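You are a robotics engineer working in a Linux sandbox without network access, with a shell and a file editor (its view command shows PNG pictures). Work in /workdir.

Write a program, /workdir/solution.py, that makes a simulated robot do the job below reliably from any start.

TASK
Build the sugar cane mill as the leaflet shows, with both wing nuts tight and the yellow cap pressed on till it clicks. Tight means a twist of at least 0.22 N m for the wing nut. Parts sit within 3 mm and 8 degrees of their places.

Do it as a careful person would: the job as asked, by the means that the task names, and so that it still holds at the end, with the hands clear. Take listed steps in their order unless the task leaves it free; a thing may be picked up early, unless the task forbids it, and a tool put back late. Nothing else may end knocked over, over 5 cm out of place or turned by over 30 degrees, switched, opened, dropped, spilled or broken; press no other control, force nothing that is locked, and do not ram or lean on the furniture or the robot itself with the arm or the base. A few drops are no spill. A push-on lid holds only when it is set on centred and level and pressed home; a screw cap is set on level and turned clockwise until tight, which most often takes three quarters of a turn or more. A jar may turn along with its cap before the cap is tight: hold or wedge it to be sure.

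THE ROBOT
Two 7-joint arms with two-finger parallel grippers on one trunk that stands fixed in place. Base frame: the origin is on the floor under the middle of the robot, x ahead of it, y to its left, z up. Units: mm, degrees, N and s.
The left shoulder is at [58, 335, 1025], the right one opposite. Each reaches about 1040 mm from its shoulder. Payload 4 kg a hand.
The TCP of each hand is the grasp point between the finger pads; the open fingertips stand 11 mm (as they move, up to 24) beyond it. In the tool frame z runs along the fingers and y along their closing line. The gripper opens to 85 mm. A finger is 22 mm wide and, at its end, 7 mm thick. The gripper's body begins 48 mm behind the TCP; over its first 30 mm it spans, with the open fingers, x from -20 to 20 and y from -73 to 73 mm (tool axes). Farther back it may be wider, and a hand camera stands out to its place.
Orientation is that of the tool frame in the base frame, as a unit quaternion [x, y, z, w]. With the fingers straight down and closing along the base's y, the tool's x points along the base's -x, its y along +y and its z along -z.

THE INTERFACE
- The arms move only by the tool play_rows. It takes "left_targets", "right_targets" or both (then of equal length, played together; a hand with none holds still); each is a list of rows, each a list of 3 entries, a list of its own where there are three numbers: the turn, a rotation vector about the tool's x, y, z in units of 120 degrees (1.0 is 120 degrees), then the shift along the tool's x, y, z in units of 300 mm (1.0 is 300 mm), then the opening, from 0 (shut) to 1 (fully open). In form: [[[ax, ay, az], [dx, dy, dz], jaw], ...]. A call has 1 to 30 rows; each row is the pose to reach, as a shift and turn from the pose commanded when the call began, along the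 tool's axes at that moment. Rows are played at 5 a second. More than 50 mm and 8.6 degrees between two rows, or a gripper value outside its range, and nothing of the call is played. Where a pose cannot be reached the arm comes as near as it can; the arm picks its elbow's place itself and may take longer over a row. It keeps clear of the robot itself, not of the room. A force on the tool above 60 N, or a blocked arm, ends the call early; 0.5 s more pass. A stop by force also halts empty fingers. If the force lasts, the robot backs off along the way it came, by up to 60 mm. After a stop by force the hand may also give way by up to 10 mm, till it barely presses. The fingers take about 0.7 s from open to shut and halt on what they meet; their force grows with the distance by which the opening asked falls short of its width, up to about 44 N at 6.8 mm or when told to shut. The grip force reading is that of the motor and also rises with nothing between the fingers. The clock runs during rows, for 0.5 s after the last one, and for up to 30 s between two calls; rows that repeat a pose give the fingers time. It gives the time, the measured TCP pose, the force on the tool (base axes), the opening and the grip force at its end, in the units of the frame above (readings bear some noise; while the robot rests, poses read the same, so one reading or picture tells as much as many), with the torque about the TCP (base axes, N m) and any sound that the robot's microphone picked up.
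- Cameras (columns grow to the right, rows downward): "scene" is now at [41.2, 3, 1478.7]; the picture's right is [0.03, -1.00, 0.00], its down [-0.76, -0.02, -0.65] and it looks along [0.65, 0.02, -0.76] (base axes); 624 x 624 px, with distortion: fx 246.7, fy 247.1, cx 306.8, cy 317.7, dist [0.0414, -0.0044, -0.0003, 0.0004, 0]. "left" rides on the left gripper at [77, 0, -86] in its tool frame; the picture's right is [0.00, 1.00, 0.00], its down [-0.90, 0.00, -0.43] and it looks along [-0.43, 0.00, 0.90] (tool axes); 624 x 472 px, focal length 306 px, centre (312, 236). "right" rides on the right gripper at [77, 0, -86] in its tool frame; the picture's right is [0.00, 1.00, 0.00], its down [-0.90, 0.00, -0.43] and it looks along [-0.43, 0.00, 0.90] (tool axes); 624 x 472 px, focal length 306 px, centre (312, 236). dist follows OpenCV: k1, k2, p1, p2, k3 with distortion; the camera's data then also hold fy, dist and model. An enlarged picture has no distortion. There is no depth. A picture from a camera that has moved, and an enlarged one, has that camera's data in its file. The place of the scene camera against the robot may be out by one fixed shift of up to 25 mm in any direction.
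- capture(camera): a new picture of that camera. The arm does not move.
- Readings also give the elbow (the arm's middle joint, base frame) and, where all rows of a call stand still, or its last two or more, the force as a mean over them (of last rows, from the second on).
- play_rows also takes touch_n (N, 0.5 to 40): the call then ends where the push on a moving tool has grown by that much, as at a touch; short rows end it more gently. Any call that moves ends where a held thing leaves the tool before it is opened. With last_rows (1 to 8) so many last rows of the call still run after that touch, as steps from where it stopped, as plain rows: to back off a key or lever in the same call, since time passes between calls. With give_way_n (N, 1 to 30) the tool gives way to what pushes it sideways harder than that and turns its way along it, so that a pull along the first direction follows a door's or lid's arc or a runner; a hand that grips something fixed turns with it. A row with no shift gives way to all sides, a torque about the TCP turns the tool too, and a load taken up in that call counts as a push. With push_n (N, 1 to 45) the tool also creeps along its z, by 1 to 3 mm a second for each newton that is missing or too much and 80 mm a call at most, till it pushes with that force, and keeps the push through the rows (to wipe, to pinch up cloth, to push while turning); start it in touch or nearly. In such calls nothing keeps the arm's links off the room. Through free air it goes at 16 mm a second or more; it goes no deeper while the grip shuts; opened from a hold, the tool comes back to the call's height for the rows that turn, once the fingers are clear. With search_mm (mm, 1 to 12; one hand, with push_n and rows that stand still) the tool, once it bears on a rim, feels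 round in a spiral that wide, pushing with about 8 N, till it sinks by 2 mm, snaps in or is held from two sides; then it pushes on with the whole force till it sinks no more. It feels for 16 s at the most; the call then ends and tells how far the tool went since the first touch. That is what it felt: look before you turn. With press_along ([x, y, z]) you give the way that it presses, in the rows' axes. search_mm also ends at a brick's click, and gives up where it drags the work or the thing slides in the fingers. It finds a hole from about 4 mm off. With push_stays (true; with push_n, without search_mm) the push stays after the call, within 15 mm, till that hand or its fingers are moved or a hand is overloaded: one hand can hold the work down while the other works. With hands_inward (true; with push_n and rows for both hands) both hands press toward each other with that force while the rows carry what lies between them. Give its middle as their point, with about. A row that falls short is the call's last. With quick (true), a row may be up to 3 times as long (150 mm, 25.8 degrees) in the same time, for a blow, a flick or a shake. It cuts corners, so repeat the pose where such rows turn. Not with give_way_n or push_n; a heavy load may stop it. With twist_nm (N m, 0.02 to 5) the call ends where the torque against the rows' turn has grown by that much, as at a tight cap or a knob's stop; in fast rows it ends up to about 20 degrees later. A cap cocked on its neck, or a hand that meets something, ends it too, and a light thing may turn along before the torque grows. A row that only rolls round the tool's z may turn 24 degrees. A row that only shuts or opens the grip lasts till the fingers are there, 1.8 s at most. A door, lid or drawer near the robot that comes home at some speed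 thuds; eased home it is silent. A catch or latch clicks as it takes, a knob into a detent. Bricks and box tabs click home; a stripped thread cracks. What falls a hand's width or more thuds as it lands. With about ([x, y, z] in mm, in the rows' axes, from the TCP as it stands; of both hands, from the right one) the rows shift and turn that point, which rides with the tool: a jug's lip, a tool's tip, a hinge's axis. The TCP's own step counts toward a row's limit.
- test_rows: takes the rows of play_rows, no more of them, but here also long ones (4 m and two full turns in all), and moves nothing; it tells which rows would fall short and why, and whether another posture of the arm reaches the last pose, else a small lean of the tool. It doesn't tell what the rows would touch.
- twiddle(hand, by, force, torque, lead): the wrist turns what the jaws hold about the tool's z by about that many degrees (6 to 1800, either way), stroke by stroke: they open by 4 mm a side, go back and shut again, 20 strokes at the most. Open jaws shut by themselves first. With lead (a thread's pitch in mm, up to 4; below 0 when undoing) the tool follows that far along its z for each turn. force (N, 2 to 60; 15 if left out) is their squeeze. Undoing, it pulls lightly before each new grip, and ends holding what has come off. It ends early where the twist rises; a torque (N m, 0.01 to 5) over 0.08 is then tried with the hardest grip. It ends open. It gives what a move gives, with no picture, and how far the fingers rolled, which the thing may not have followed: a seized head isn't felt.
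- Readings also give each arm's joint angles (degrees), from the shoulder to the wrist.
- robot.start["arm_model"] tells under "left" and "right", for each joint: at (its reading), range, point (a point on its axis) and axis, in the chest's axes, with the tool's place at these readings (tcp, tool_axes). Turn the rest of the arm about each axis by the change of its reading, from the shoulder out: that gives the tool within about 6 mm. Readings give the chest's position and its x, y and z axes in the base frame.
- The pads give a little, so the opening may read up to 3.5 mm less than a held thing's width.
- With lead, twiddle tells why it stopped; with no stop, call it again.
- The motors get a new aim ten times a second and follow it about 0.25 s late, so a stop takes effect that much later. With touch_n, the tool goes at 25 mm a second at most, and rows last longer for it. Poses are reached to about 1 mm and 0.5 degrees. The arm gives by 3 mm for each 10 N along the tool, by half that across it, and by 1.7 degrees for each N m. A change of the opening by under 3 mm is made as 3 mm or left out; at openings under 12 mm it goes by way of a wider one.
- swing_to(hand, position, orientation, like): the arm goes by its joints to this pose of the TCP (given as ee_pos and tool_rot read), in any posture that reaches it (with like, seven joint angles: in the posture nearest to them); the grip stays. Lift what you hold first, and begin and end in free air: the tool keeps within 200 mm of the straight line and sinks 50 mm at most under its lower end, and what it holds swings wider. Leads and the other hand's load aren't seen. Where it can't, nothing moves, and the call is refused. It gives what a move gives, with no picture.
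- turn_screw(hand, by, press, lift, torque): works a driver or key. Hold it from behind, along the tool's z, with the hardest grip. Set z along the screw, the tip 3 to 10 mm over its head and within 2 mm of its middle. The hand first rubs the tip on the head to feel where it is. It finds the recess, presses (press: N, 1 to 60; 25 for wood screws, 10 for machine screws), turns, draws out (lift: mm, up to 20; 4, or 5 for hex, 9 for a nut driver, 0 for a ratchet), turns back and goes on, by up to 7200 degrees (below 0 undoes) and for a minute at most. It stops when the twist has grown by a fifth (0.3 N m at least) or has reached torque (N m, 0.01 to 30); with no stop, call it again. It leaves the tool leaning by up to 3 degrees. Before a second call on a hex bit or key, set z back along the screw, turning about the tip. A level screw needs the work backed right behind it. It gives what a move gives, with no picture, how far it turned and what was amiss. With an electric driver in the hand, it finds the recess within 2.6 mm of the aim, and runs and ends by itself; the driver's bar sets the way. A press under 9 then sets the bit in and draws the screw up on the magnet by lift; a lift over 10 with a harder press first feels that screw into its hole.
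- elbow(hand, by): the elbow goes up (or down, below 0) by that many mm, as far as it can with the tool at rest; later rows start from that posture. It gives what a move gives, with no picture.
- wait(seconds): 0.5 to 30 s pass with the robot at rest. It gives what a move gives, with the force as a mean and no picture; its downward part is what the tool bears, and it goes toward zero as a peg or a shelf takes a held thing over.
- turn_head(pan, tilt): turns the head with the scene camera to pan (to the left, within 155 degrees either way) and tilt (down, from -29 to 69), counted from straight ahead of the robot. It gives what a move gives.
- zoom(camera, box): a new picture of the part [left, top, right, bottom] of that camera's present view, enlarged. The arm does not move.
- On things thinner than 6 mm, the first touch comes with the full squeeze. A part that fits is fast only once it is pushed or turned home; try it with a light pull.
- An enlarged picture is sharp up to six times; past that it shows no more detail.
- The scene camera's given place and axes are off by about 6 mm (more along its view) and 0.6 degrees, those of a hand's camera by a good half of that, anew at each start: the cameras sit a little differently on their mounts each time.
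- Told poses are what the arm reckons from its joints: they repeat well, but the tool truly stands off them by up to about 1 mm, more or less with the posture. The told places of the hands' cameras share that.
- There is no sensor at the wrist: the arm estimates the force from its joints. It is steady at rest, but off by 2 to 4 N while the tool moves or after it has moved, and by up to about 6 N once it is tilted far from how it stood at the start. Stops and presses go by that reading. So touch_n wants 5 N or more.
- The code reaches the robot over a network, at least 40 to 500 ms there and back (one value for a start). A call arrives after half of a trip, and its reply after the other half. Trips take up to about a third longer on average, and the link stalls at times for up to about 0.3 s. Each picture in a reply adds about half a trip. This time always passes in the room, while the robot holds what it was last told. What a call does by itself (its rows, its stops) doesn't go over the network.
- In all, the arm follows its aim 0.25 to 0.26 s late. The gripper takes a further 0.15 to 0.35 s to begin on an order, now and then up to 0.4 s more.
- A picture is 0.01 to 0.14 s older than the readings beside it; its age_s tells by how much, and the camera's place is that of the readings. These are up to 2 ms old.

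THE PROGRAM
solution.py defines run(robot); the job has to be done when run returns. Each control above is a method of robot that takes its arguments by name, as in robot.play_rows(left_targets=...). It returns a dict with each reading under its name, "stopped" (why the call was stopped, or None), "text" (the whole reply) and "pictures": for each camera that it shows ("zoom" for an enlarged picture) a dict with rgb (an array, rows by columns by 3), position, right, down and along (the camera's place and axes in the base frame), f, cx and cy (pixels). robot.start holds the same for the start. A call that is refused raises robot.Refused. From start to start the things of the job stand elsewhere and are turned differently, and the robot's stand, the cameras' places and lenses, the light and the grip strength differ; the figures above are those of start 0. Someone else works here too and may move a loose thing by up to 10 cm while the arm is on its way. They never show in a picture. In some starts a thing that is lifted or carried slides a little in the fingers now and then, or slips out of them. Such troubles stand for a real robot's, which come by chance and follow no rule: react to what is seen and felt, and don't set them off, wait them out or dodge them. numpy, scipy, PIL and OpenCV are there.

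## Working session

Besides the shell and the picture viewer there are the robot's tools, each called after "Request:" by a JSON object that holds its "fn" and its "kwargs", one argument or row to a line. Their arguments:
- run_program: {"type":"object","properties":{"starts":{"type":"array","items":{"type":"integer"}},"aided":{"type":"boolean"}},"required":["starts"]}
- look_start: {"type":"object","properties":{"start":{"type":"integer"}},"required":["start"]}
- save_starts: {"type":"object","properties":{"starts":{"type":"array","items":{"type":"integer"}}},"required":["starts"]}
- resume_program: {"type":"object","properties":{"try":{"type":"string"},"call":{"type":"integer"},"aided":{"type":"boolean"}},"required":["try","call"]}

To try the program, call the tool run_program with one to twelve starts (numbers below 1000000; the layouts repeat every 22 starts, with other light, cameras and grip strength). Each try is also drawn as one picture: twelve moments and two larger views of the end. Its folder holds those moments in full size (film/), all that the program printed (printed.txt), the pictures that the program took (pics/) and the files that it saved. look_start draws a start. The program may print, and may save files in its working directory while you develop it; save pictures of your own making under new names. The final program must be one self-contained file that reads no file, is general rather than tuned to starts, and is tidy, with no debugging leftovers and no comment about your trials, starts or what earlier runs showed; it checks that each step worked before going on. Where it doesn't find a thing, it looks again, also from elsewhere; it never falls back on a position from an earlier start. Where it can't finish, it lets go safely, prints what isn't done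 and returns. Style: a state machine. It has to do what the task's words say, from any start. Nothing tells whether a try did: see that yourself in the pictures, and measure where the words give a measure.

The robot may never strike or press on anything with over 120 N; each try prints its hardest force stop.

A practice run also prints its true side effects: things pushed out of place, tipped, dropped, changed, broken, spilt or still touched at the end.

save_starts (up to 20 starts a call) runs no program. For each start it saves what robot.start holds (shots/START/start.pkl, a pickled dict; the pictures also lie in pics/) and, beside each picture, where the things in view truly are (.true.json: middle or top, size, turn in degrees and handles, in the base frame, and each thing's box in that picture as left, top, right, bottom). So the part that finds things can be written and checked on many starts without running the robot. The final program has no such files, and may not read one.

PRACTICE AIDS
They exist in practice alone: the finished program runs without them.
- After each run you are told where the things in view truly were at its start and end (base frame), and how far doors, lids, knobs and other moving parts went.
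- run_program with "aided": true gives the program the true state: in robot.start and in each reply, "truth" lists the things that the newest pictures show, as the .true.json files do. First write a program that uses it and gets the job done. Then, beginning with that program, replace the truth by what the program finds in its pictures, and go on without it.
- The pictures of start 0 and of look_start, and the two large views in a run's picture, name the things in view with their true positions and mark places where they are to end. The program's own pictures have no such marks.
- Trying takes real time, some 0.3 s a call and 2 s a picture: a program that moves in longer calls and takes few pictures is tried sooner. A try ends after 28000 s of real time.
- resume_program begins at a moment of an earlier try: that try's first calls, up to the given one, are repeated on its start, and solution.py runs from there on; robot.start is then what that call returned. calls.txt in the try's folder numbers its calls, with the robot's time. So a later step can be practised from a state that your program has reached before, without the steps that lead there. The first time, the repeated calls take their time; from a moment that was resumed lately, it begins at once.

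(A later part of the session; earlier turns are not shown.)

```bash
cd /workdir && cat src/b_models.py src/c_vision.py
```

```text
# ------------------------------------------------------------------ the gripper

FULL_OPENING = 85.0
CAMERA_MOUNT = pose((77.3, 0.0, -86.6), np.array([[0, 1, 0], [-0.9026, 0, -0.4305], [-0.4305, 0, 0.9026]]).T)


def fingertip(opening):
    """How far the fingertips stand beyond the TCP; they swing on a parallelogram."""
    return np.sqrt(57.5 ** 2 - (opening / 2 - 5.7) ** 2) - 33.0


def pad_shape(opening):
    """The finger pads, whose edges show the hand's camera where it sits."""
    shape, tip = Shape(0.7), fingertip(opening)
    a = np.radians([0, 30, 60, 90])
    corner = np.c_[6.5 + 4.5 * np.cos(a), tip - 4.5 + 4.5 * np.sin(a)]
    outline = np.r_[[[11, tip - 37.6]], corner, corner[::-1] * [-1, 1], [[-11, tip - 37.6]]]
    for side in (-1, 1):
        face, seam, back = (np.insert(outline, 1, side * (opening / 2 + y), axis=1) for y in (0.1, 1.7, 6.8))
        shape.loop(face)
        for a, b in ((back[0], back[1]), (seam[0], seam[1]), (seam[0], seam[-1]), (face[0], back[0]), (face[3], back[3])):
            shape.line(a, b)
        shape.block(np.r_[face, back])
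        shape.block(corners(-7.5, 7.5, side * (opening / 2 + 1.6), side * (opening / 2 + 25), tip - 70, tip - 36.6))
        shape.block(corners(-19.5, 19.5, side * (opening / 2 - 3), side * (opening / 2 + 25), tip - 70, tip - 50))
    return shape


@functools.lru_cache(maxsize=None)
def finger_shape(opening):
    shape, half, tip = Shape(1.0), opening / 2, fingertip(opening)
    for side in (-1, 1):
        for boxes in ([(11, half, half + 6.7, tip - 38, tip)],
                      [(7.5, half + 5, half + 13.5, tip - 40, tip - 6.5)],
                      [(13.5, half + 1, half + 32, tip - 58, tip - 46), (9, half + 6, half + 14, tip - 34, tip - 33)],
                      [(19.5, half + 0.5, half + 15, tip - 52, tip - 37), (19.5, 6, 20, -85, -75)],
                      [(13.5, half + 18, half + 32, tip - 58, tip - 44), (13.5, 50, 68, -88, -74)]):
            shape.block(np.vstack([corners(-x, x, side * y0, side * y1, z0, z1) for x, y0, y1, z0, z1 in boxes]))
    return shape


def wrist_shape():
    """The palm, the cameras and the last links of the arm."""
    shape = Shape(1.0)
    shape.block(np.r_[corners(-20, 20, -24, 24, -52, -48), at_height(circle(40, 12), -90), at_height(circle(44, 12), -150)])
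    shape.block(corners(-58, -28, -22, 22, -128, -72))
    shape.block(np.r_[corners(62, 102, -17, 17, -118, -72), corners(35, 36, -6, 6, -125, -105)])
    shape.block(corners(0, 92, -50, 50, -195, -142))
    shape.block(np.r_[at_height(circle(46, 12), -150), at_height(circle(58, 12), -360)])
    return shape


WRIST = wrist_shape()
PALM = Shape(1.0)
PALM.solids = WRIST.solids[:1]
WRIST_SKIN = np.vstack([solid.skin(pitch) for solid, pitch in zip(WRIST.solids, (10, 12, 10, 18, 25))])


@functools.lru_cache(maxsize=None)
def hand_skin(opening):
    fingers = finger_shape(opening).solids
    return np.vstack([WRIST_SKIN] + [solid.skin(pitch) for solid, pitch in zip(fingers, (4, 6, 9, 9, 10) * 2)])


# ------------------------------------------------------------------ the kit
# The mill's frame: the origin is the middle hole of the deck, x points to the back, y to the left.

DECK = 40.5
SHAFTS = (0.0, 54.0, -54.0)
POSTS = (116.0, -116.0)
SLOT = (-41.0, 27.0)
BEAM_SEAT, BEAM_TOP, STUD_TOP = 81.0, 97.0, 106.0


def base_shape():
    shape = Shape(1.0, "green")
    shape.block(corners(-60.2, 60.2, -143, 143, -DECK, 0))
    shape.block(corners(-55, 55, -166, 166, -DECK, -DECK + 8))
    shape.block(corners(-84, -60, -85, -55, -3, 0))
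    for y in SHAFTS:
        shape.ring(11.5, 0, shift(0, y))
        shape.ring(10.3, -1.2, shift(0, y), sunk=1.2)
    for y in POSTS:
        shape.pitch, shape.colour = 2.5, "green"
        shape.lathe([(10, 0), (10, BEAM_SEAT - 0.5), (9.5, BEAM_SEAT)], 0, y, rings=[0, 2])
        shape.pitch, shape.colour = 1.0, None
        shape.lathe([(4, BEAM_SEAT), (4, STUD_TOP - 1), (3, STUD_TOP)], 0, y)
    shape.pitch, shape.colour = 2.5, "green"
    shape.prism(rectangle(-9.7, 9.7, -38.15, 38.15) + SLOT, 0, 10)
    shape.loop(at_height(rectangle(-6.1, 6.1, -34.15, 34.15) + SLOT, 10))
    shape.loop(at_height(rectangle(-4.5, 4.5, -32.6, 32.6) + SLOT, 8.5), sunk=1.5)
    shape.pitch = 9.0
    for rim in ((57.2, 60.2, -140, 140), (-57.2, 57.2, 140, 143), (-57.2, 57.2, -143, -140), (-60.2, -57.2, -55, 140),
                (-60.2, -57.2, -140, -85), (-84, -57.2, -58, -55), (-84, -57.2, -85, -82)):
        shape.prism(rectangle(*rim), 0, 5.3)
    return shape


def bush_shape():
    shape = Shape(0.7, "brass")
    shape.lathe([(9.3, 0), (10, 0.7), (10, 10)], rings=[0, 1])
    shape.lathe([(14.3, 10), (15, 10.7), (15, 18.3), (14.3, 19)])
    shape.ring(8.85, 19)
    shape.ring(7.35, 17.5, sunk=1.5)
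    shape.ring(7.35, 0)
    return shape


def roller_shape(square_top, pin=0.0):
    shape = Shape(1.0)
    shape.lathe([(5.2, 0), (7, 1.8), (7, 15.6)], rings=[0, 1])
    shape.pitch = 2.0
    shape.lathe([(24.6, 15.6), (25, 16), (25, 21.6)], rings=[1, 2])
    shape.lathe([(25, 80.6), (25, 86.2), (24.6, 86.6)])
    shape.colour = "wood"
    shape.lathe([(25, 21.6), (25, 80.6)], rings=[])
    shape.pitch, shape.colour = 0.7, None
    shape.lathe([(7, 86.6), (7, 101.35), (5.65, 102.7)])
    shape.prism(square(4.65), 102.7, square_top, above=1.35)
    if pin:
        shape.lathe([(3.3, square_top), (3.3, square_top + pin - 1), (2.3, square_top + pin)])
    return shape


def guide_shape():
    shape = Shape(1.5, "cream")
    outline = np.array([[-31, 0], [31, 0], [32, 1.4], [32, 62.1], [26, 70], [-26, 70], [-32, 62.1], [-32, 1.4]])
    shape.prism(outline, -4, 4, 0.7, 0.7, place=turn("x", 90))
    for side in (-1, 1):
        shape.ring(17.4, side * 4, shift(z=42) @ turn("x", 90))
        shape.ring(15.9, side * 2.5, shift(z=42) @ turn("x", 90), sunk=1.5)
    return shape


def beam_shape():
    shape = Shape(3.0, "green")
    shape.prism(rounded(136, 21, 11), 0, 16, 1.2, 1.2)
    shape.pitch = 1.0
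    for x in SHAFTS + POSTS:
        for z in (0, 16):
            shape.ring(7.6 if x in SHAFTS else 4.7, z, shift(x))
    return shape


def nut_shape():
    shape = Shape(0.6, "brass")
    shape.lathe([(8.35, 0), (9, 0.65), (9, 11.35), (8.35, 12)])
    shape.ring(4.35, 12)
    shape.ring(4.35, 0)
    wing = np.array([[6, 2.9], [15, 5], [20, 12], [19.5, 18], [16, 20], [6, 12.2]])
    for angle in (0, 180):
        shape.prism(wing, -2.05, 2.05, 0.65, 0.65, place=turn("z", angle) @ turn("x", 90))
    return shape


def gear_shape():
    shape = Shape(0.9, "red")
    tooth = np.array([[21.95, -4.1], [26.8, -3.1], [30.4, -1.6], [30.4, 1.6], [26.8, 3.1], [21.95, 4.1]])
    spins = [turn("z", 30 * k)[:2, :2].T for k in range(12)]
    rooted = tooth - np.outer([2, 0, 0, 0, 0, 2], [1, 0])
    core = np.vstack([tooth[[0, -1]] @ spin for spin in spins])
    shape.prism(np.vstack([tooth @ spin for spin in spins]), 0, 10, 0.8, 0.8,
                pieces=[rooted @ spin for spin in spins] + [core])
    shape.lathe([(13, 10), (13, 21.3), (12.3, 22)])
    shape.pitch = 0.3
    shape.loop(at_height(square(5.1), 22))
    shape.loop(at_height(square(6.2), 0))
    return shape


def crank_shape():
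    shape = Shape(0.9, "black")
    shape.lathe([(12.3, 0), (13, 0.7), (13, 15.3), (12.3, 16)])
    shape.loop(at_height(square(5.15), 16))
    shape.loop(at_height(square(6.5), 0))
    shape.pitch = 1.8
    shape.prism(np.array([[10.5, -7.5], [94, -7.5], [98, -3.5], [98, 3.5], [94, 7.5], [10.5, 7.5]]), 4, 12, 0.7, 0.7)
    shape.colour = "wood"
    shape.lathe([(7.5, 12), (11, 55), (9.1, 69), (8.1, 70)], 88, 0, rings=[0, 3])
    shape.colour = None
    shape.block(np.vstack([at_height(circle(7, 6) + [88, 0], z) for z in (0, 4)]))
    return shape


def cap_shape():
    shape = Shape(0.7, "brass")
    shape.lathe([(11.3, 0), (12, 0.7), (12, 10), (12, 14), (9, 17)])
    shape.ring(5.2, 0)
    shape.ring(3.7, 1.5, sunk=1.5)
    return shape


def holder_shape():
    shape = Shape(4.0, "wood")
    shape.prism(rounded(125, 42, 6), 0, 22, above=1.0)
    return shape


def leaflet_shape():
    shape = Shape(6.0)
    shape.prism(rectangle(-185, 185, 0, 275), -1, 1, place=turn("z", -90) @ turn("x", 75),
                pieces=[rectangle(-185, 185, 275 * k / 8, 275 * (k + 1) / 8) for k in range(8)])
    return shape


def resting_poses(shape, period):
    """The ways in which a shape can lie on the level z = 0, the upright one first."""
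    hull = Solid(shape.hull_points())
    centre = np.average([solid.centre for solid in shape.solids], 0, [solid.volume for solid in shape.solids])
    found = {0: np.eye(4)}
    for *normal, offset in hull.planes:
        normal = np.array(normal)
        foot = centre - (normal @ centre + offset) * normal
        rim = hull.planes[hull.planes[:, :3] @ normal < 0.9999]
        slack = -(rim[:, :3] @ foot + rim[:, 3]) / np.linalg.norm(np.cross(rim[:, :3], normal), axis=1).clip(1e-6)
        lean = np.degrees(np.arccos(np.clip(-normal[2], -1, 1)))
        side = bearing(normal) if period and 3 < lean < 177 else 0.0
        if slack.min() > (0.06 if period else 0.04) * np.linalg.norm(centre - foot) and lean > 3:
            key = round(lean / 12), round(side % (period or 360) / 20) % round((period or 360) / 20)
            found.setdefault(key, shift(z=-offset) @ turn("y", lean) @ turn("z", -side))
    return list(found.values())


class Kind:
    """A kind of thing.  It repeats every `period` degrees about its z (0: round), its outline every `outline`."""

    def __init__(self, name, count, shape, colour, period, outline=None, may_fall=True):
        self.name, self.count, self.shape, self.colour, self.period = name, count, shape, colour, period
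        self.outline = period if outline is None else outline
        self.rests = resting_poses(shape, self.outline) if may_fall else [np.eye(4)]
        self.hull = Solid(shape.hull_points())
        low, high = self.hull.points.min(0), self.hull.points.max(0)
        self.middle, self.radius, self.height = (low + high) / 2, np.linalg.norm(high - low) / 2, high[2]

    def skin(self):
        return self.shape.skin(6.0)


BASE = Kind("base", 1, base_shape(), "green", 360, may_fall=False)
BUSH = Kind("bush", 3, bush_shape(), "brass", 0)
LONG_ROLLER = Kind("long roller", 1, roller_shape(142.2, 10), "wood", 90, 0)
SHORT_ROLLER = Kind("short roller", 2, roller_shape(124), "wood", 90, 0)
GUIDE = Kind("cane guide", 1, guide_shape(), "cream", 180)
BEAM = Kind("top beam", 1, beam_shape(), "green", 180)
NUT = Kind("wing nut", 2, nut_shape(), "brass", 180)
GEAR = Kind("gear", 3, gear_shape(), "red", 90, 30)
CRANK = Kind("crank", 1, crank_shape(), "black", 360)
CAP = Kind("cap", 1, cap_shape(), "brass", 0)
HOLDER = Kind("holder", 1, holder_shape(), "wood", 180, may_fall=False)
LEAFLET = Kind("leaflet", 1, leaflet_shape(), None, 360, may_fall=False)


# ------------------------------------------------------------------ pictures and edge fits

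class View:
    """A picture with its camera.  `mount` corrects the told place of the camera, in the camera's frame."""

    def __init__(self, picture, mount=np.eye(4)):
        self.rgb = np.ascontiguousarray(picture["rgb"], np.uint8)
        axes = np.array([picture["right"], picture["down"], picture["along"]], float).T
        self.told = pose(picture["position"], Rotation.from_matrix(axes).as_matrix())
        self.pose = self.told @ mount
        self.focal = np.array([picture["f"], picture.get("fy", picture["f"])], float)
        self.centre = np.array([picture["cx"], picture["cy"]], float) - 0.5
        self.distortion = None if picture.get("dist") is None else np.array(picture["dist"], float)
        self.size = np.array(self.rgb.shape[1::-1])
        self.log = np.log(self.rgb.astype(np.float32) + 24)
        self.blockers, self.tool = [], None
        self._maps = None

    @property
    def eye(self):
        return self.pose[:3, 3]

    def project(self, points):
        local = (np.asarray(points, float) - self.eye) @ self.pose[:3, :3]
        xy = local[..., :2] / np.maximum(local[..., 2:], 1.0)
        if self.distortion is not None:
            r2 = np.minimum(np.sum(xy ** 2, -1, keepdims=True), 4.0)
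            xy = xy * (1 + self.distortion[0] * r2 + self.distortion[1] * r2 ** 2)
        return xy * self.focal + self.centre

    def ground(self, pixels, z):
        """Where the rays of these pixels meet the level z."""
        xy = straight = (np.asarray(pixels, float) - self.centre) / self.focal
        if self.distortion is not None:
            for _ in range(6):
                r2 = np.sum(xy ** 2, -1, keepdims=True)
                xy = straight / (1 + self.distortion[0] * r2 + self.distortion[1] * r2 ** 2)
        rays = np.concatenate([xy, np.ones_like(xy[..., :1])], -1) @ self.pose[:3, :3].T
        return self.eye + rays * (z - self.eye[2]) / np.minimum(rays[..., 2:], -1e-3)

    def shows(self, pixels, border=3):
        return np.all((pixels >= border) & (pixels <= self.size - 1 - border), -1)

    def scale(self, point):
        """Pixels per mm at that point."""
        return self.focal[0] / max((point - self.eye) @ self.pose[:3, 2], 1.0)

    def unhidden(self, points, others=()):
        free = np.ones(len(points), bool)
        for shape, place in list(self.blockers) + list(others):
            back = inv(place)
            eye, local = apply(back, self.eye), apply(back, points)
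            for solid in shape.solids:
                free[free] = solid.chord(eye, local[free], 0.4) < 1.2
        return free

    def edges(self, shape, place, others=(), most=900):
        """The visible edge points of a placed shape, in the shape's frame."""
        points, tangents = shape.edges_from(apply(inv(place), self.eye))
        keep = np.flatnonzero(self.shows(self.project(apply(place, points))))
        keep = keep[self.unhidden(apply(place, points[keep]), others)]
        if len(keep) > most:
            keep = keep[np.linspace(0, len(keep) - 1, most).astype(int)]
        return points[keep], tangents[keep]

    def noise(self):
        return self.edge_maps()[1]

    def edge_maps(self):
        """For a weak and a strong threshold and for 8 directions: the distance to the nearest edge."""
        if self._maps is None:
            smooth = cv2.GaussianBlur(self.log, (0, 0), 1.0)
            gx = cv2.Sobel(smooth, cv2.CV_32F, 1, 0, scale=1 / 8)
            gy = cv2.Sobel(smooth, cv2.CV_32F, 0, 1, scale=1 / 8)
            xx, xy, yy = (gx * gx).mean(2), (gx * gy).mean(2), (gy * gy).mean(2)
            angle = 0.5 * np.arctan2(2 * xy, xx - yy)
            strength = np.sqrt(0.5 * (xx + yy + np.hypot(xx - yy, 2 * xy)))
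            floor = max(float(np.percentile(strength, 35)), 0.0025)
            gain = 100 * np.minimum(strength / floor, 300)
            thin = cv2.Canny((gain * np.cos(angle)).astype(np.int16), (gain * np.sin(angle)).astype(np.int16),
                             300, 300, L2gradient=True) > 0
            maps = np.empty((2, 8) + thin.shape, np.float32)
            for way in range(8):
                aligned = thin & (np.abs(wrap(np.degrees(angle) - 22.5 * way, 180)) < 22.5)
                for level, least in enumerate((3, 9)):
                    gaps = np.uint8(~(aligned & (strength > least * floor)))
                    maps[level, way] = cv2.distanceTransform(gaps, cv2.DIST_L2, 3)
            self._maps = maps, floor
        return self._maps

    def normals(self, points, tangents):
        pixels = self.project(points)
        along = self.project(points + 0.1 * tangents) - pixels
        along /= np.maximum(np.linalg.norm(along, axis=-1, keepdims=True), 1e-9)
        return pixels, along[..., ::-1] * [1, -1]

    def steps_across(self, pixels, normals, reach):
        """The edges on each normal within `reach` pixels: their offsets, and weights from 0 to 1."""
        span = np.arange(-reach - 3, reach + 4, dtype=np.float32)
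        profile = 0
        for side in (-1.5, 0.0, 1.5):
            middle = pixels + side * normals[:, ::-1] * [1, -1]
            grid = (middle[:, None] + span[None, :, None] * normals[:, None]).astype(np.float32)
            profile = profile + cv2.remap(self.log, grid, None, cv2.INTER_CUBIC, borderMode=cv2.BORDER_REPLICATE)
        slope = np.sqrt(np.mean(gaussian_filter1d(profile / 3, 0.9, axis=1, order=1) ** 2, 2))
        left, mid, right = slope[:, 2:-4], slope[:, 3:-3], slope[:, 4:-2]
        offsets = span[3:-3] + np.clip(0.5 * (right - left) / np.maximum(2 * mid - left - right, 1e-9), -1, 1)
        weights = mid ** 2 / (mid ** 2 + (3.5 * self.noise()) ** 2)
        return offsets, np.where((mid > left) & (mid >= right), weights, 0)


class Fit:
    """A fitted pose; `score` is the share of the model's visible edges that the pictures bear out."""

    def __init__(self, place, score, count, matches=()):
        self.pose, self.score, self.count, self.matches = place, score, count, matches


def moved(place, frame, twist):
    return frame @ from_twist(twist) @ inv(frame) @ place


def search(views, shape, place, spread, frame=None, others=(), keep=1):
    """A wide search round `place`: `spread` bounds the six shifts and turns in `frame`.  Gives the best poses."""
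    frame = pose(place[:3, 3]) if frame is None else frame
    spread = np.array(spread, float)
    data = []
    for view in views:
        points, tangents = view.edges(shape, place, others, 260)
        if len(points):
            local = inv(frame) @ place
            data.append((view, apply(local, points), tangents @ local[:3, :3].T, view.scale(frame[:3, 3])))
    if not data:
        return [place]

    def scores(twists, blur):
        spin = frame[:3, :3] @ Rotation.from_rotvec(twists[:, 3:], degrees=True).as_matrix()
        total = 0
        for view, points, tangents, scale in data:
            world = points @ spin.transpose(0, 2, 1) + apply(frame, twists[:, :3])[:, None]
            pixels, normals = view.normals(world, tangents @ spin.transpose(0, 2, 1))
            way = np.rint(np.arctan2(normals[..., 1], normals[..., 0]) * 8 / np.pi).astype(int) % 8
            u, v = np.moveaxis(np.clip(np.rint(pixels).astype(int), 0, view.size - 1), -1, 0)
            gaps = view.edge_maps()[0][:, way, v, u] / max(blur * scale, 1.0)
            total = total + np.sum(np.mean(1 / (1 + gaps ** 2), 0) * view.shows(pixels, 0), 1)
        return total

    random = np.random.default_rng(0)
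    radius = np.median(np.linalg.norm(data[0][1], axis=1))
    per_mm = np.r_[np.ones(3), np.full(3, 57.3 / radius)]
    twists = random.uniform(-1, 1, (2500, 6)) * spread
    twists[0] = 0
    blur = np.clip(np.max(spread / per_mm) / 5, 0.5, 3.0)
    for _ in range(5):
        seeds = []
        for twist in twists[np.argsort(-scores(twists, blur))[:200]]:
            if len(seeds) < 10 and all(np.max(np.abs(twist - seed) / per_mm) > 0.7 * blur for seed in seeds):
                seeds.append(twist)
        jitter = random.normal(size=(len(seeds), 60, 6)) * np.minimum(0.7 * blur * per_mm, spread / 2)
        jitter[:, 0] = 0
        twists = np.clip((np.array(seeds)[:, None] + jitter).reshape(-1, 6), -spread, spread)
        blur = max(0.65 * blur, 0.25)
    return [moved(place, frame, seed) for seed in seeds[:keep]]


def refine(views, shape, place, sigma, frame=None, others=(), prior=None, reach=0.8):
    """Pulls the shape's edges onto the nearest edges of the pictures; `sigma` ties it to the pose `prior`."""
    prior = place if prior is None else prior
    frame = pose(prior[:3, 3]) if frame is None else frame
    stiffness = np.diag(1 / np.maximum(sigma, 1e-3) ** 2)
    twist = to_twist(inv(frame) @ place @ inv(prior) @ frame)
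    matches, support = [], np.zeros(0)
    for width in (reach, reach / 2, reach / 4, 0.0):
        place = moved(prior, frame, twist)
        found = []
        for view in views:
            points, tangents = view.edges(shape, place, others)
            if len(points) < 5:
                continue
            pixels, normals = view.normals(apply(place, points), tangents @ place[:3, :3].T)
            scale = view.scale(apply(place, points).mean(0))
            blur = max(width * scale, 0.1 * scale, 0.8)
            offsets, weights = view.steps_across(pixels, normals, int(3 * blur) + 2)
            slopes = np.stack([
                np.sum((view.project(apply(moved(prior, frame, twist + 0.01 * d), points)) - pixels) * normals, 1) / 0.01
                for d in np.eye(6)], 1)
            found.append((view, points, pixels, normals, offsets, weights, slopes, blur, scale))
        if not found:
            return Fit(place, 0.0, 0)
        step = np.zeros(6)
        for _ in range(5):
            lhs, rhs, matches, support = stiffness.copy(), -stiffness @ twist, [], []
            for view, points, pixels, normals, offsets, weights, slopes, blur, scale in found:
                miss = offsets - (slopes @ step)[:, None]
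                likely = weights * np.exp(-0.5 * (miss / blur) ** 2)
                best = np.arange(len(points)), likely.argmax(1)
                trust = likely[best] * min(1.0, 40 / len(points)) / (0.5 * blur) ** 2
                lhs += slopes.T @ (slopes * trust[:, None])
                rhs += slopes.T @ (trust * offsets[best])
                matches.append((view, points, pixels + normals * offsets[best][:, None], normals, trust))
                support.append((weights * np.exp(-0.5 * (miss / max(1.2, 0.2 * scale)) ** 2)).max(1))
            step = np.linalg.solve(lhs, rhs)
        twist, support = twist + step, np.concatenate(support)
    return Fit(moved(prior, frame, twist), float(support.mean()), len(support), matches)


def locate(views, shape, place, spread, frame=None, others=()):
    """The pose within about `spread` of `place` that fits the pictures best."""
    frame = pose(place[:3, 3]) if frame is None else frame
    seeds = search(views, shape, place, spread, frame, others, keep=3)
    fits = [refine(views, shape, seed, spread, frame, others, place) for seed in seeds]
    return max(fits, key=lambda fit: fit.score)
```

```bash
cd /workdir && cat src/d_colour.py src/e_motion.py
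```

```text
# ------------------------------------------------------------------ colours and outlines

COLOURS = ("green", "red", "brass", "wood", "black", "cream")
PLAIN = len(COLOURS) + 1


def ramp(value, low, high):
    return np.clip((value - low) / (high - low), 0, 1)


def colour_maps(view, background):
    """For each colour, how much each pixel has it; the `background` pixels are mostly the neutral table."""
    light = np.log(cv2.GaussianBlur(view.rgb.astype(np.float32), (0, 0), 0.7) + 6)
    red, green, blue = np.moveaxis(light - np.median(light[background], 0), -1, 0)
    warm, yellow = red - green, green - blue
    maps = {"green": ramp(-warm, 0.15, 0.3) * ramp(yellow + 0.2 * warm, -0.02, 0.06),
            "red": ramp(warm, 0.45, 0.65) * ramp(warm - 2.5 * yellow, 0.0, 0.3),
            "brass": ramp(yellow, 0.3, 0.5) * ramp(yellow - 1.7 * warm, -0.05, 0.2) * ramp(warm, -0.05, 0.05),
            "black": ramp(-red, 0.3, 0.6) * ramp(-yellow, -0.08, 0.0) * ramp(-np.abs(warm), -0.3, -0.2),
            "cream": ramp(yellow, 0.03, 0.08) * ramp(-warm, -0.14, -0.08) * ramp(warm, -0.08, -0.03)}
    maps["wood"] = ramp(warm, 0.13, 0.24) * ramp(yellow, 0.08, 0.2) * (1 - maps["brass"]) * (1 - maps["red"])
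    return {colour: np.float32(values) for colour, values in maps.items()}


def paint(view, shape, place, canvas=None, origin=0):
    """Draws a placed shape, each body with the number of its colour."""
    canvas = np.zeros(view.size[::-1], np.uint8) if canvas is None else canvas
    bodies = [(apply(place, solid.points), solid.colour) for solid in shape.solids]
    for points, colour in sorted(bodies, key=lambda body: -np.linalg.norm(body[0].mean(0) - view.eye)):
        if np.max((points - view.eye) @ view.pose[:3, 2]) > 10:
            outline = cv2.convexHull(np.int32(16 * np.clip(view.project(points) - origin, -8000, 8000)))
            cv2.fillConvexPoly(canvas, outline, COLOURS.index(colour) + 1 if colour else PLAIN, shift=4)
    return canvas


def widened(mask, pixels):
    size = 2 * max(1, int(round(pixels))) + 1
    return cv2.dilate(np.uint8(mask), cv2.getStructuringElement(cv2.MORPH_ELLIPSE, (size, size))) > 0


def window(image, low, high):
    """A part of an image, with zeros where it reaches over the border."""
    return cv2.warpAffine(image, np.c_[np.eye(2), -low], tuple(int(n) for n in high - low), flags=cv2.INTER_NEAREST)


def slide(view, maps, kind, place, reach):
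    """Slides the kind's coloured outline over the maps by up to `reach` mm: the best match (0 to 1) and its pose."""
    middle = apply(place, kind.middle)
    scale = view.scale(middle)
    pixels = view.project(apply(place, kind.hull.points))
    fringe, steps = max(2.0, 3 * scale), int(reach * scale) + 1
    low, high = np.int32(pixels.min(0) - fringe - 2), np.int32(pixels.max(0) + fringe + 3)
    if np.max(high - low) > 3 * view.size[0]:
        return 0.0, place
    labels = paint(view, kind.shape, place, np.zeros((high - low)[::-1], np.uint8), low)
    response, total = 0.0, 0.0
    for number, colour in enumerate(COLOURS, 1):
        inside = labels == number
        if inside.any():
            outside = widened(inside, fringe) & ~inside
            template = inside / inside.sum() - 0.8 * outside / outside.sum()
            part = window(maps[colour], low - steps, high + steps)
            response = response + np.sqrt(inside.sum()) * cv2.matchTemplate(part, np.float32(template), cv2.TM_CCORR)
            total += np.sqrt(inside.sum())
    if not total:
        return 0.0, place
    _, best, _, at = cv2.minMaxLoc(response)
    there = view.ground(view.project(middle) + np.array(at) - steps, middle[2])
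    return best / total, pose(there - middle) @ place


def spun(kind, place, angle):
    """The pose turned about the vertical through the thing's middle."""
    return moved(place, pose(apply(place, kind.middle)), np.array([0, 0, 0, 0, 0, angle], float))


def match(view, maps, kind, rest, pixel, level, reach):
    """The best match of a kind that rests so on that level, near a pixel, at any turn."""
    middle = apply(rest, kind.middle)
    place = pose(view.ground(pixel, level + middle[2]) - middle) @ rest
    period = kind.outline if abs(rest[2, 2]) > 0.99 else 360
    step = min(30.0, 900 / kind.radius, period / 3 or 1)
    best = max((slide(view, maps, kind, spun(kind, place, angle), reach) for angle in np.arange(0, period or 1, step)),
               key=lambda found: found[0])
    while period and best[0] > 0.2 and step * kind.radius > 100:
        step /= 2
        best = max((slide(view, maps, kind, spun(kind, best[1], angle), 8) for angle in (-step, 0, step)),
                   key=lambda found: found[0])
    return best


def blobs(view, values, level, least):
    """The patches of a colour map with at least that area in square mm: their middle pixels and areas, largest first."""
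    _, _, stats, middles = cv2.connectedComponentsWithStats(np.uint8(values > 0.5))
    found = [(pixel, area / view.scale(view.ground(pixel, level)) ** 2)
             for pixel, area in zip(middles[1:], stats[1:, cv2.CC_STAT_AREA]) if area >= 12]
    return sorted((blob for blob in found if blob[1] >= least), key=lambda blob: -blob[1])


# ------------------------------------------------------------------ arms and cameras

UPPER_ARM, FOREARM, WRIST_TO_TCP = 420.8, 314.3, 309.5


class Trouble(Exception):
    """A step did not work."""


class Dropped(Trouble):
    """The held part has left the fingers."""


def eased(a, b, step):
    """Rows from pose a to pose b that speed up to `step` mm a row and slow down again."""
    distance, angle = apart(a, b)
    length = max(distance, 6.0 * angle)
    for count in itertools.count(1):
        strides = np.minimum(step, 9.0 * np.minimum(np.arange(count) + 1, count - np.arange(count)))
        if strides.sum() >= length:
            return [between(a, b, share) for share in np.cumsum(strides) / strides.sum()]


def zoom_box(view, points):
    """The box, in the picture's proportions, that holds these points."""
    pixels = np.clip(view.project(points), 0, view.size)
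    share = np.clip(np.max(np.ptp(pixels, axis=0) / view.size), 1 / 6, 1)
    low = np.clip((pixels.min(0) + pixels.max(0) - share * view.size) / 2, 0, (1 - share) * view.size)
    return [float(edge) for edge in np.r_[low, low + share * view.size].round(2)]


class Arm:
    """One arm with its gripper and camera.  `readings` is the newest reply, shared by both arms."""

    def __init__(self, robot, side, readings):
        self.robot, self.side, self.readings = robot, side, readings
        self.sign = 1 if side == "left" else -1
        self.shoulder = np.array(readings["chest position"]) + [60.0, 329.3 * self.sign, 0.0]
        self.frame = View(readings["pictures"][side])
        self.mount = np.eye(4)
        self.asked = FULL_OPENING
        self.parked = False

    def read(self, name):
        return np.array(self.readings[f"{self.side}_{name}"], float)

    @property
    def pose(self):
        return pose(self.read("ee_pos"), Rotation.from_quat(self.read("tool_rot")).as_matrix())

    @property
    def opening(self):
        return float(self.read("grip_width"))

    def call(self, name, **arguments):
        try:
            reply = getattr(self.robot, name)(**arguments)
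        except self.robot.Refused as refusal:
            raise Trouble(f"{name} was refused: {refusal}") from None
        self.readings.update(reply)
        return reply

    # Kinematics, with the elbow as high as it goes.

    def posture(self, tool):
        """The seven joint angles for a tool pose, and the distance from shoulder to wrist."""
        x, y, z = tool[:3, 3] - WRIST_TO_TCP * tool[:3, 2] - self.shoulder
        span = math.hypot(x, y, z)
        bend = math.acos(min(1, max(-1, (span ** 2 - UPPER_ARM ** 2 - FOREARM ** 2) / (2 * UPPER_ARM * FOREARM))))
        lift = math.acos(z / span) - math.atan2(FOREARM * math.sin(bend), UPPER_ARM + FOREARM * math.cos(bend))
        pan, lift, bend = math.degrees(math.atan2(y, x)), math.degrees(lift), math.degrees(bend)
        m = (turn("z", pan) @ turn("y", lift + bend))[:3, :3].T @ tool[:3, :3]
        twist, flex, roll = np.degrees([math.atan2(m[1, 2], m[0, 2]), math.acos(min(1, max(-1, m[2, 2]))),
                                        math.atan2(-m[2, 1], m[2, 0])])
        return np.array([-self.sign * pan, lift, 0, bend, self.sign * twist, flex, self.sign * roll]), span

    def strain(self, tool):
        """How awkward a tool pose is: 0 when easy, infinite when out of reach."""
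        joints, span = self.posture(tool)
        twist, flex, roll = np.abs(joints[4:])
        if not (275 < span < 729 and 9 < flex < 112 and twist < 110 and roll < 165 and joints[1] > -35):
            return np.inf
        return ((max(span - 675, 0) / 28) ** 2 + (max(350 - span, 0) / 50) ** 2 + (max(30 - flex, 0) / 14) ** 2
                + (max(flex - 95, 0) / 12) ** 2 + (twist / 80) ** 2 + (roll / 125) ** 4)

    def heading(self, tool):
        """The tool's turn about the vertical, counted so that the wrist need not pass its stop."""
        outward = bearing(tool[:3, 3] - self.shoulder)
        return outward + wrap(yaw_of(tool @ turn("x", 180)) - outward)

    def blend(self, a, b, share):
        """A pose on the way from a to b."""
        first, last = self.heading(a), self.heading(b)
        lean = between(turn("z", -first) @ a, turn("z", -last) @ b, share)
        spin = turn("z", first + share * (last - first))
        return pose(a[:3, 3] + share * (b[:3, 3] - a[:3, 3]), (spin @ lean)[:3, :3])

    # Moves.

    def play(self, poses, opening=None, **options):
        """Plays these tool poses as rows.  Gives the last reply."""
        self.parked = False
        self.asked = self.asked if opening is None else float(np.clip(opening, 0, FULL_OPENING))
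        for first in range(0, len(poses), 30):
            back = inv(self.pose)
            twists = [to_twist(back @ tool) for tool in poses[first:first + 30]]
            rows = [[(t[3:] / 120).tolist(), (t[:3] / 300).tolist(), self.asked / FULL_OPENING] for t in twists]
            reply = self.call("play_rows", **{f"{self.side}_targets": rows}, **options)
            if "left the tool" in (reply["stopped"] or ""):
                raise Dropped(reply["stopped"])
            if reply["stopped"]:
                break
        return reply

    def run(self, poses, opening=None):
        """Plays rows through free air."""
        reply = self.play(poses, opening)
        if reply["stopped"] or apart(self.pose, poses[-1])[0] > 15:
            raise Trouble(f"the {self.side} arm did not get there: {reply['stopped']}")

    def glide(self, *goals, opening=None, step=36.0):
        stops = (self.pose,) + goals
        self.run([row for a, b in zip(stops, stops[1:]) for row in eased(a, b, step)], opening)

    def feel(self, goal, force, step=4.0):
        """Moves slowly until the push on the tool has grown by that force; tells whether it did."""
        start = self.pose
        distance, angle = apart(start, goal)
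        count = int(max(distance / step, angle / 3)) + 1
        return bool(self.play([between(start, goal, (k + 1) / count) for k in range(count)], touch_n=force)["stopped"])

    def jaws(self, opening):
        self.play([self.pose], opening)

    def swing(self, tool):
        self.call("swing_to", hand=self.side, position=tool[:3, 3].tolist(), like=self.posture(tool)[0].tolist(),
                  orientation=Rotation.from_matrix(tool[:3, :3]).as_quat().tolist())

    def raise_elbow(self):
        """Brings the elbow back up, and so away from the wall and the other arm."""
        highest = self.shoulder[2] + UPPER_ARM * np.cos(np.radians(self.posture(self.pose)[0][1]))
        sag = highest - self.read("elbow")[2]
        if sag > 16:
            self.call("elbow", hand=self.side, by=float(sag))

    # The hand's camera.

    def bodies(self):
        """What this arm hides from other cameras."""
        tool, links = self.pose, Shape(1.0)
        joints = self.shoulder, self.read("elbow"), apply(tool, [0, 0, -WRIST_TO_TCP])
        for a, b in zip(joints, joints[1:]):
            links.block(np.vstack([end + corners(-55, 55, -55, 55, -55, 55) for end in (a, b)]))
        return [(links, np.eye(4)), (WRIST, tool), (finger_shape(round(self.opening)), tool)]

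    def look(self, points=None):
        """A picture of the whole view, or enlarged round these points.  Its `tool` is the hand's pose in it."""
        if points is None:
            picture = self.call("capture", camera=self.side)["pictures"][self.side]
        else:
            self.frame.pose = self.pose @ CAMERA_MOUNT @ self.mount
            picture = self.call("zoom", camera=self.side, box=zoom_box(self.frame, points))["pictures"]["zoom"]
        view = View(picture, self.mount)
        view.tool = view.told @ inv(CAMERA_MOUNT)
        view.blockers = [(finger_shape(round(self.opening)), view.tool), (PALM, view.tool)]
        return view

    def calibrate(self):
        """Finds from the finger pads how the camera sits on the hand."""
        for opening in (40.0, 55.0, 30.0):
            self.jaws(opening)
            half, tip = self.opening / 2 + 16, fingertip(self.opening)
            view = self.look(apply(self.pose, corners(-13, 13, -half, half, tip - 43, tip + 9)))
            view.pose, view.blockers = CAMERA_MOUNT, []
            fit = locate([view], pad_shape(self.opening), np.eye(4), [8, 8, 10, 0.8, 0.8, 0.8], CAMERA_MOUNT)
            if fit.score > 0.72:
                self.mount = inv(fit.pose @ CAMERA_MOUNT) @ CAMERA_MOUNT
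                return
        raise Trouble(f"the {self.side} camera does not show its fingers clearly")


class Head:
    """The scene camera."""

    def __init__(self, arms, readings):
        self.arms, self.mount = arms, np.eye(4)
        self.frame = View(readings["pictures"]["scene"])

    def face(self, pan, tilt):
        self.arms[0].call("turn_head", pan=float(pan), tilt=float(tilt))
        self.frame = self.look()

    def look(self, points=None):
        if points is None:
            picture = self.arms[0].call("capture", camera="scene")["pictures"]["scene"]
        else:
            self.frame.pose = self.frame.told @ self.mount
            picture = self.arms[0].call("zoom", camera="scene", box=zoom_box(self.frame, points))["pictures"]["zoom"]
        view = View(picture, self.mount)
        view.blockers = [body for arm in self.arms for body in arm.bodies()]
        return view


# ------------------------------------------------------------------ free space

BENCH = rectangle(-210, 430, -590, 550)
ROOM = (corners(-800, 700, -900, -592, 0, 3000), corners(440, 700, -900, 1100, 0, 3000),
        corners(-210, 440, 620, 1100, 0, 60), corners(130, 440, 700, 1100, 0, 280))


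class Relief:
    """How high things stand at each spot round the mill: `near` with a slim margin round them, `wide` with an ample one."""

    CELL, CORNER, SIZE = 2.0, np.array([-800.0, -900.0]), np.array([750, 1000])

    def __init__(self, mill, bodies):
        self.back = inv(mill)
        heights = np.full(self.SIZE[::-1], -DECK, np.float32)
        for points in sorted([apply(self.back, body) for body in bodies] + list(ROOM), key=lambda p: p[:, 2].max()):
            outline = cv2.convexHull(np.int32(16 * (points[:, :2] - self.CORNER) / self.CELL))
            cv2.fillConvexPoly(heights, outline, float(points[:, 2].max()), shift=4)
        self.near, self.wide = (cv2.dilate(heights, cv2.getStructuringElement(cv2.MORPH_ELLIPSE, (size, size)))
                                for size in (5, 19))

    def rise(self, tool, skin, wide=False):
        """How far the skin, in the tool's frame, has to go up to be free; below 0 if it is free already."""
        points = apply(self.back @ tool, skin)
        column, row = np.clip(np.rint((points[:, :2] - self.CORNER) / self.CELL).astype(int), 0, self.SIZE - 1).T
        return float(np.max((self.wide if wide else self.near)[row, column] - points[:, 2]))


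def route(arm, relief, skin, start, goal, headroom=18.0):
    """The stops of a way up, over what stands between, and down to the goal; None if the arm has no such way."""
    distance = np.linalg.norm((goal - start)[:2, 3])
    swing = max(abs(arm.heading(goal) - arm.heading(start)), apart(start, goal)[1])
    shares = np.linspace(0, 1, int(max(distance / 12, swing / 4)) + 2)
    tools = [arm.blend(start, goal, share) for share in shares]
    rises = np.array([max(relief.rise(tool, skin, wide=True) + headroom, 0) for tool in tools])
    if rises.max() > 400:
        return None
    for i, j in itertools.combinations(range(len(shares)), 2):
        rises[i:j + 1] = np.maximum(rises[i:j + 1], np.linspace(rises[i], rises[j], j - i + 1))
    stops = [shift(z=rise) @ tool for tool, rise in zip(tools, rises)]
    return stops if all(np.isfinite(arm.strain(tool)) for tool in stops[1:]) else None


def paced(stops, step):
    """Rows along a chain of close stops, which speed up and slow down at its ends."""
    gaps = [max(distance, 6.0 * angle, 1e-6) for distance, angle in map(apart, stops, stops[1:])]
    marks = np.r_[0, np.cumsum(gaps)]
    rows = []
    for row in eased(np.eye(4), shift(marks[-1]), step):
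        k = min(np.searchsorted(marks, row[0, 3], "right"), len(gaps)) - 1
        rows.append(between(stops[k], stops[k + 1], (row[0, 3] - marks[k]) / gaps[k]))
    return rows
```

```bash
cd /workdir && cat src/x_collect.py dev.py sv.py
```

```text
import pickle
class Job:
    def __init__(s,robot):
        s.readings=dict(robot.start);s.arms=[Arm(robot,h,s.readings) for h in('left','right')];s.head=Head(s.arms,s.readings);s.saved=[]
    def find(s,v):
        g=v.ground(np.stack(np.meshgrid(np.arange(624),np.arange(624)),-1),740)
        near=(np.hypot(g[...,0],g[...,1])<1000)&(np.hypot(g[...,0],g[...,1])>400)&(g[...,0]>100)
        maps={c:m*near for c,m in colour_maps(v,near).items()}
        b=max([match(v,maps,BASE,np.eye(4),p,760,90) for p,a in blobs(v,maps['green'],760,4000)[:4]],key=lambda r:r[0])[1]
        if abs(wrap(yaw_of(b)-bearing(b[:3,3])))>90: b=slide(v,maps,BASE,spun(BASE,b,180),30)[1]
        return b
    def keep(s,tag,v):
        s.saved.append((tag,v.told,v.pose,v.tool,{k:x for k,x in s.readings.items() if k not in('pictures','text')}));pickle.dump((s.saved,s.mill,[a.mount for a in s.arms]),open('log.pkl','wb'))
    def travel(s,arm,goal):
        stops=route(arm,s.relief,hand_skin(85),arm.pose,goal)
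        arm.run(eased(arm.pose,stops[0],36)+paced(stops,36)+eased(stops[-1],goal,36),85)
        print(arm.side,'at',goal[:3,3].round(),to_twist(inv(goal)@arm.pose).round(1),arm.read('joint angles').round(),arm.posture(goal)[0].round(),s.readings['time']);arm.raise_elbow()
    def spot(s,target,dist,arms):
        c=[]
        for arm in arms:
            for h in(0,-30,30,-60,60):
                for t in(0,10,20,30,40,50):
                    R=hand_pose((0,0,0),yaw_of(s.mill)+h,t);cam=R@CAMERA_MOUNT;d=cam[:3,:3]@unit(np.array([0,-0.27,1]))
                    T=pose(target-dist*d-cam[:3,3])@R
                    if s.relief.rise(T,hand_skin(85),True)<-40: c.append((arm.strain(T)+(np.degrees(np.arccos(-d[2]))/15)**2+(h/40)**2,arm,T))
        return min(c,key=lambda x:x[0])[1:]
    def run(s):
        s.mill=s.find(s.head.frame)
        s.relief=Relief(s.mill,[apply(s.mill,corners(-210,430,-500,550,0,120)),apply(s.mill,corners(190,430,-350,350,0,240))])
        for arm in s.arms:
            c=[]
            for out in range(-40,60,10):
                T=hand_pose(arm.shoulder+apply(turn('z',out*arm.sign),[330,0,-20]),out*arm.sign)
                if all(s.relief.rise(shift(x,y)@T,hand_skin(85),True)<-30 for x,y in circle(45,8)): c.append((abs(out-40),T))
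            arm.home=min(c,key=lambda x:x[0])[1];arm.swing(arm.home);print(arm.side,arm.home[:3,3],arm.read('joint angles').round(),s.readings['time'])
        for arm in s.arms:
            try: arm.calibrate();print(arm.side,to_twist(arm.mount).round(2))
            except Trouble as e: print(e)
        s.head.face(bearing(s.mill[:3,3]),50);s.keep('scene',s.head.frame)
        s.keep('sbase',s.head.look(apply(s.mill,corners(-130,130,-200,200,-40,100))))
        s.keep('sleaf',s.head.look(apply(s.mill,corners(170,380,-330,330,-40,250))))
        for y in(-300,280): s.keep('stile',s.head.look(apply(s.mill,corners(-200,300,y-290,y+290,-40,-40))))
        for y in(280,0,-300):
            arm,T=s.spot(apply(s.mill,[45*(y!=0),y,-40*(y!=0)]),520 if y else 330,s.arms)
            for o in s.arms:
                if o is not arm and apart(o.pose,o.home)[0]>20: s.travel(o,o.home)
            s.travel(arm,T)
            s.keep('tile' if y else 'base',arm.look(apply(s.mill,corners(-210,300,y-290,y+290,-40,-40) if y else corners(-75,75,-135,135,0,106))))
def run(robot):
    np.set_printoptions(precision=2,suppress=True,linewidth=170)
    Job(robot).run()
import json,pickle,glob,os,sys
import numpy as np, cv2
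np.set_printoptions(precision=2,suppress=True,linewidth=170)
def load(*names):
    g=sys._getframe(1).f_globals
    for n in names: exec(compile(open(f'/workdir/src/{n}.py').read(),f'/workdir/src/{n}.py','exec'),g)
def pic(path):
    path=path.replace('.png','')
    d=json.load(open(path+'.json')); d['rgb']=cv2.imread(path+'.png')[...,::-1].copy(); return d
def overlay(view,items,k=2,others=(),crop=None):
    im=cv2.resize(view.rgb,None,fx=k,fy=k,interpolation=cv2.INTER_CUBIC)
    im=(255*(im/255.)**0.7).astype(np.uint8)
    allp=[]
    for n,(shape,place) in enumerate(items):
        p,t=view.edges(shape,place,others,most=99999)
        uv=(view.project(p@place[:3,:3].T+place[:3,3])+0.5)*k-0.5
        allp.append(uv)
        for u,v in uv: cv2.circle(im,(int(round(u*16)),int(round(v*16))),16,[(0,255,255),(255,0,255),(255,255,0),(255,128,0)][n%4],-1,cv2.LINE_AA,4)
    if crop is not None and len(np.vstack(allp)):
        a=np.vstack(allp);lo=np.maximum(a.min(0)-crop,0).astype(int);hi=(a.max(0)+crop).astype(int);im=im[lo[1]:hi[1],lo[0]:hi[0]]
    return im
def tile(ims,out,cols,size=None):
    if size: ims=[cv2.resize(i,None,fx=min(size[0]/i.shape[1],size[1]/i.shape[0]),fy=min(size[0]/i.shape[1],size[1]/i.shape[0]),interpolation=cv2.INTER_AREA) for i in ims]
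    w=max(i.shape[1] for i in ims);h=max(i.shape[0] for i in ims);rows=(len(ims)+cols-1)//cols
    S=np.zeros((h*rows,w*cols,3),np.uint8)
    for k,i in enumerate(ims): S[(k//cols)*h:(k//cols)*h+i.shape[0],(k%cols)*w:(k%cols)*w+i.shape[1]]=i
    cv2.imwrite(out,S[...,::-1])
from dev import *
load('a_geom','b_models','c_vision','d_colour','e_motion')
RUNS=sorted(glob.glob('runs/00[78]_start*'))
def survey(d):
    saved,mill,mounts=pickle.load(open(d+'/log.pkl','rb'))
    pics=[pic(f) for f in sorted(glob.glob(d+'/pics/*.png'))]
    out=[]
    for tag,told,ps,tool,rd in saved:
        p=min(pics,key=lambda p:np.abs(View.__new__(View) and np.r_[p['position'],np.array(p['along'])*300]-np.r_[told[:3,3],told[:3,2]*300]).max()+1e3*p.get('used',0)+1e3*(p is pics[2]))
        p['used']=1;v=View(p,inv(told)@ps);v.tool=tool;v.tag=tag;v.truth=rd.get('truth')
        if tool is not None: v.blockers=[(finger_shape(85),tool),(PALM,tool)]
        else:
            rd=dict(rd,pictures={'left':pics[0],'right':pics[0]});v.blockers=[b for h in('left','right') for b in Arm(None,h,rd).bodies()]
        out.append(v)
    return out,mill
if __name__=='__main__':
    ims=[]
    for d in RUNS[:3]:
        vs,mill=survey(d);ims+=[v.rgb for v in vs[1:]];print(d,[v.tag for v in vs])
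    tile(ims,'v/s.png',7,(280,280))
    print(vs[-1].truth if not isinstance(vs[-1].truth,list) else vs[-1].truth[:2])
```

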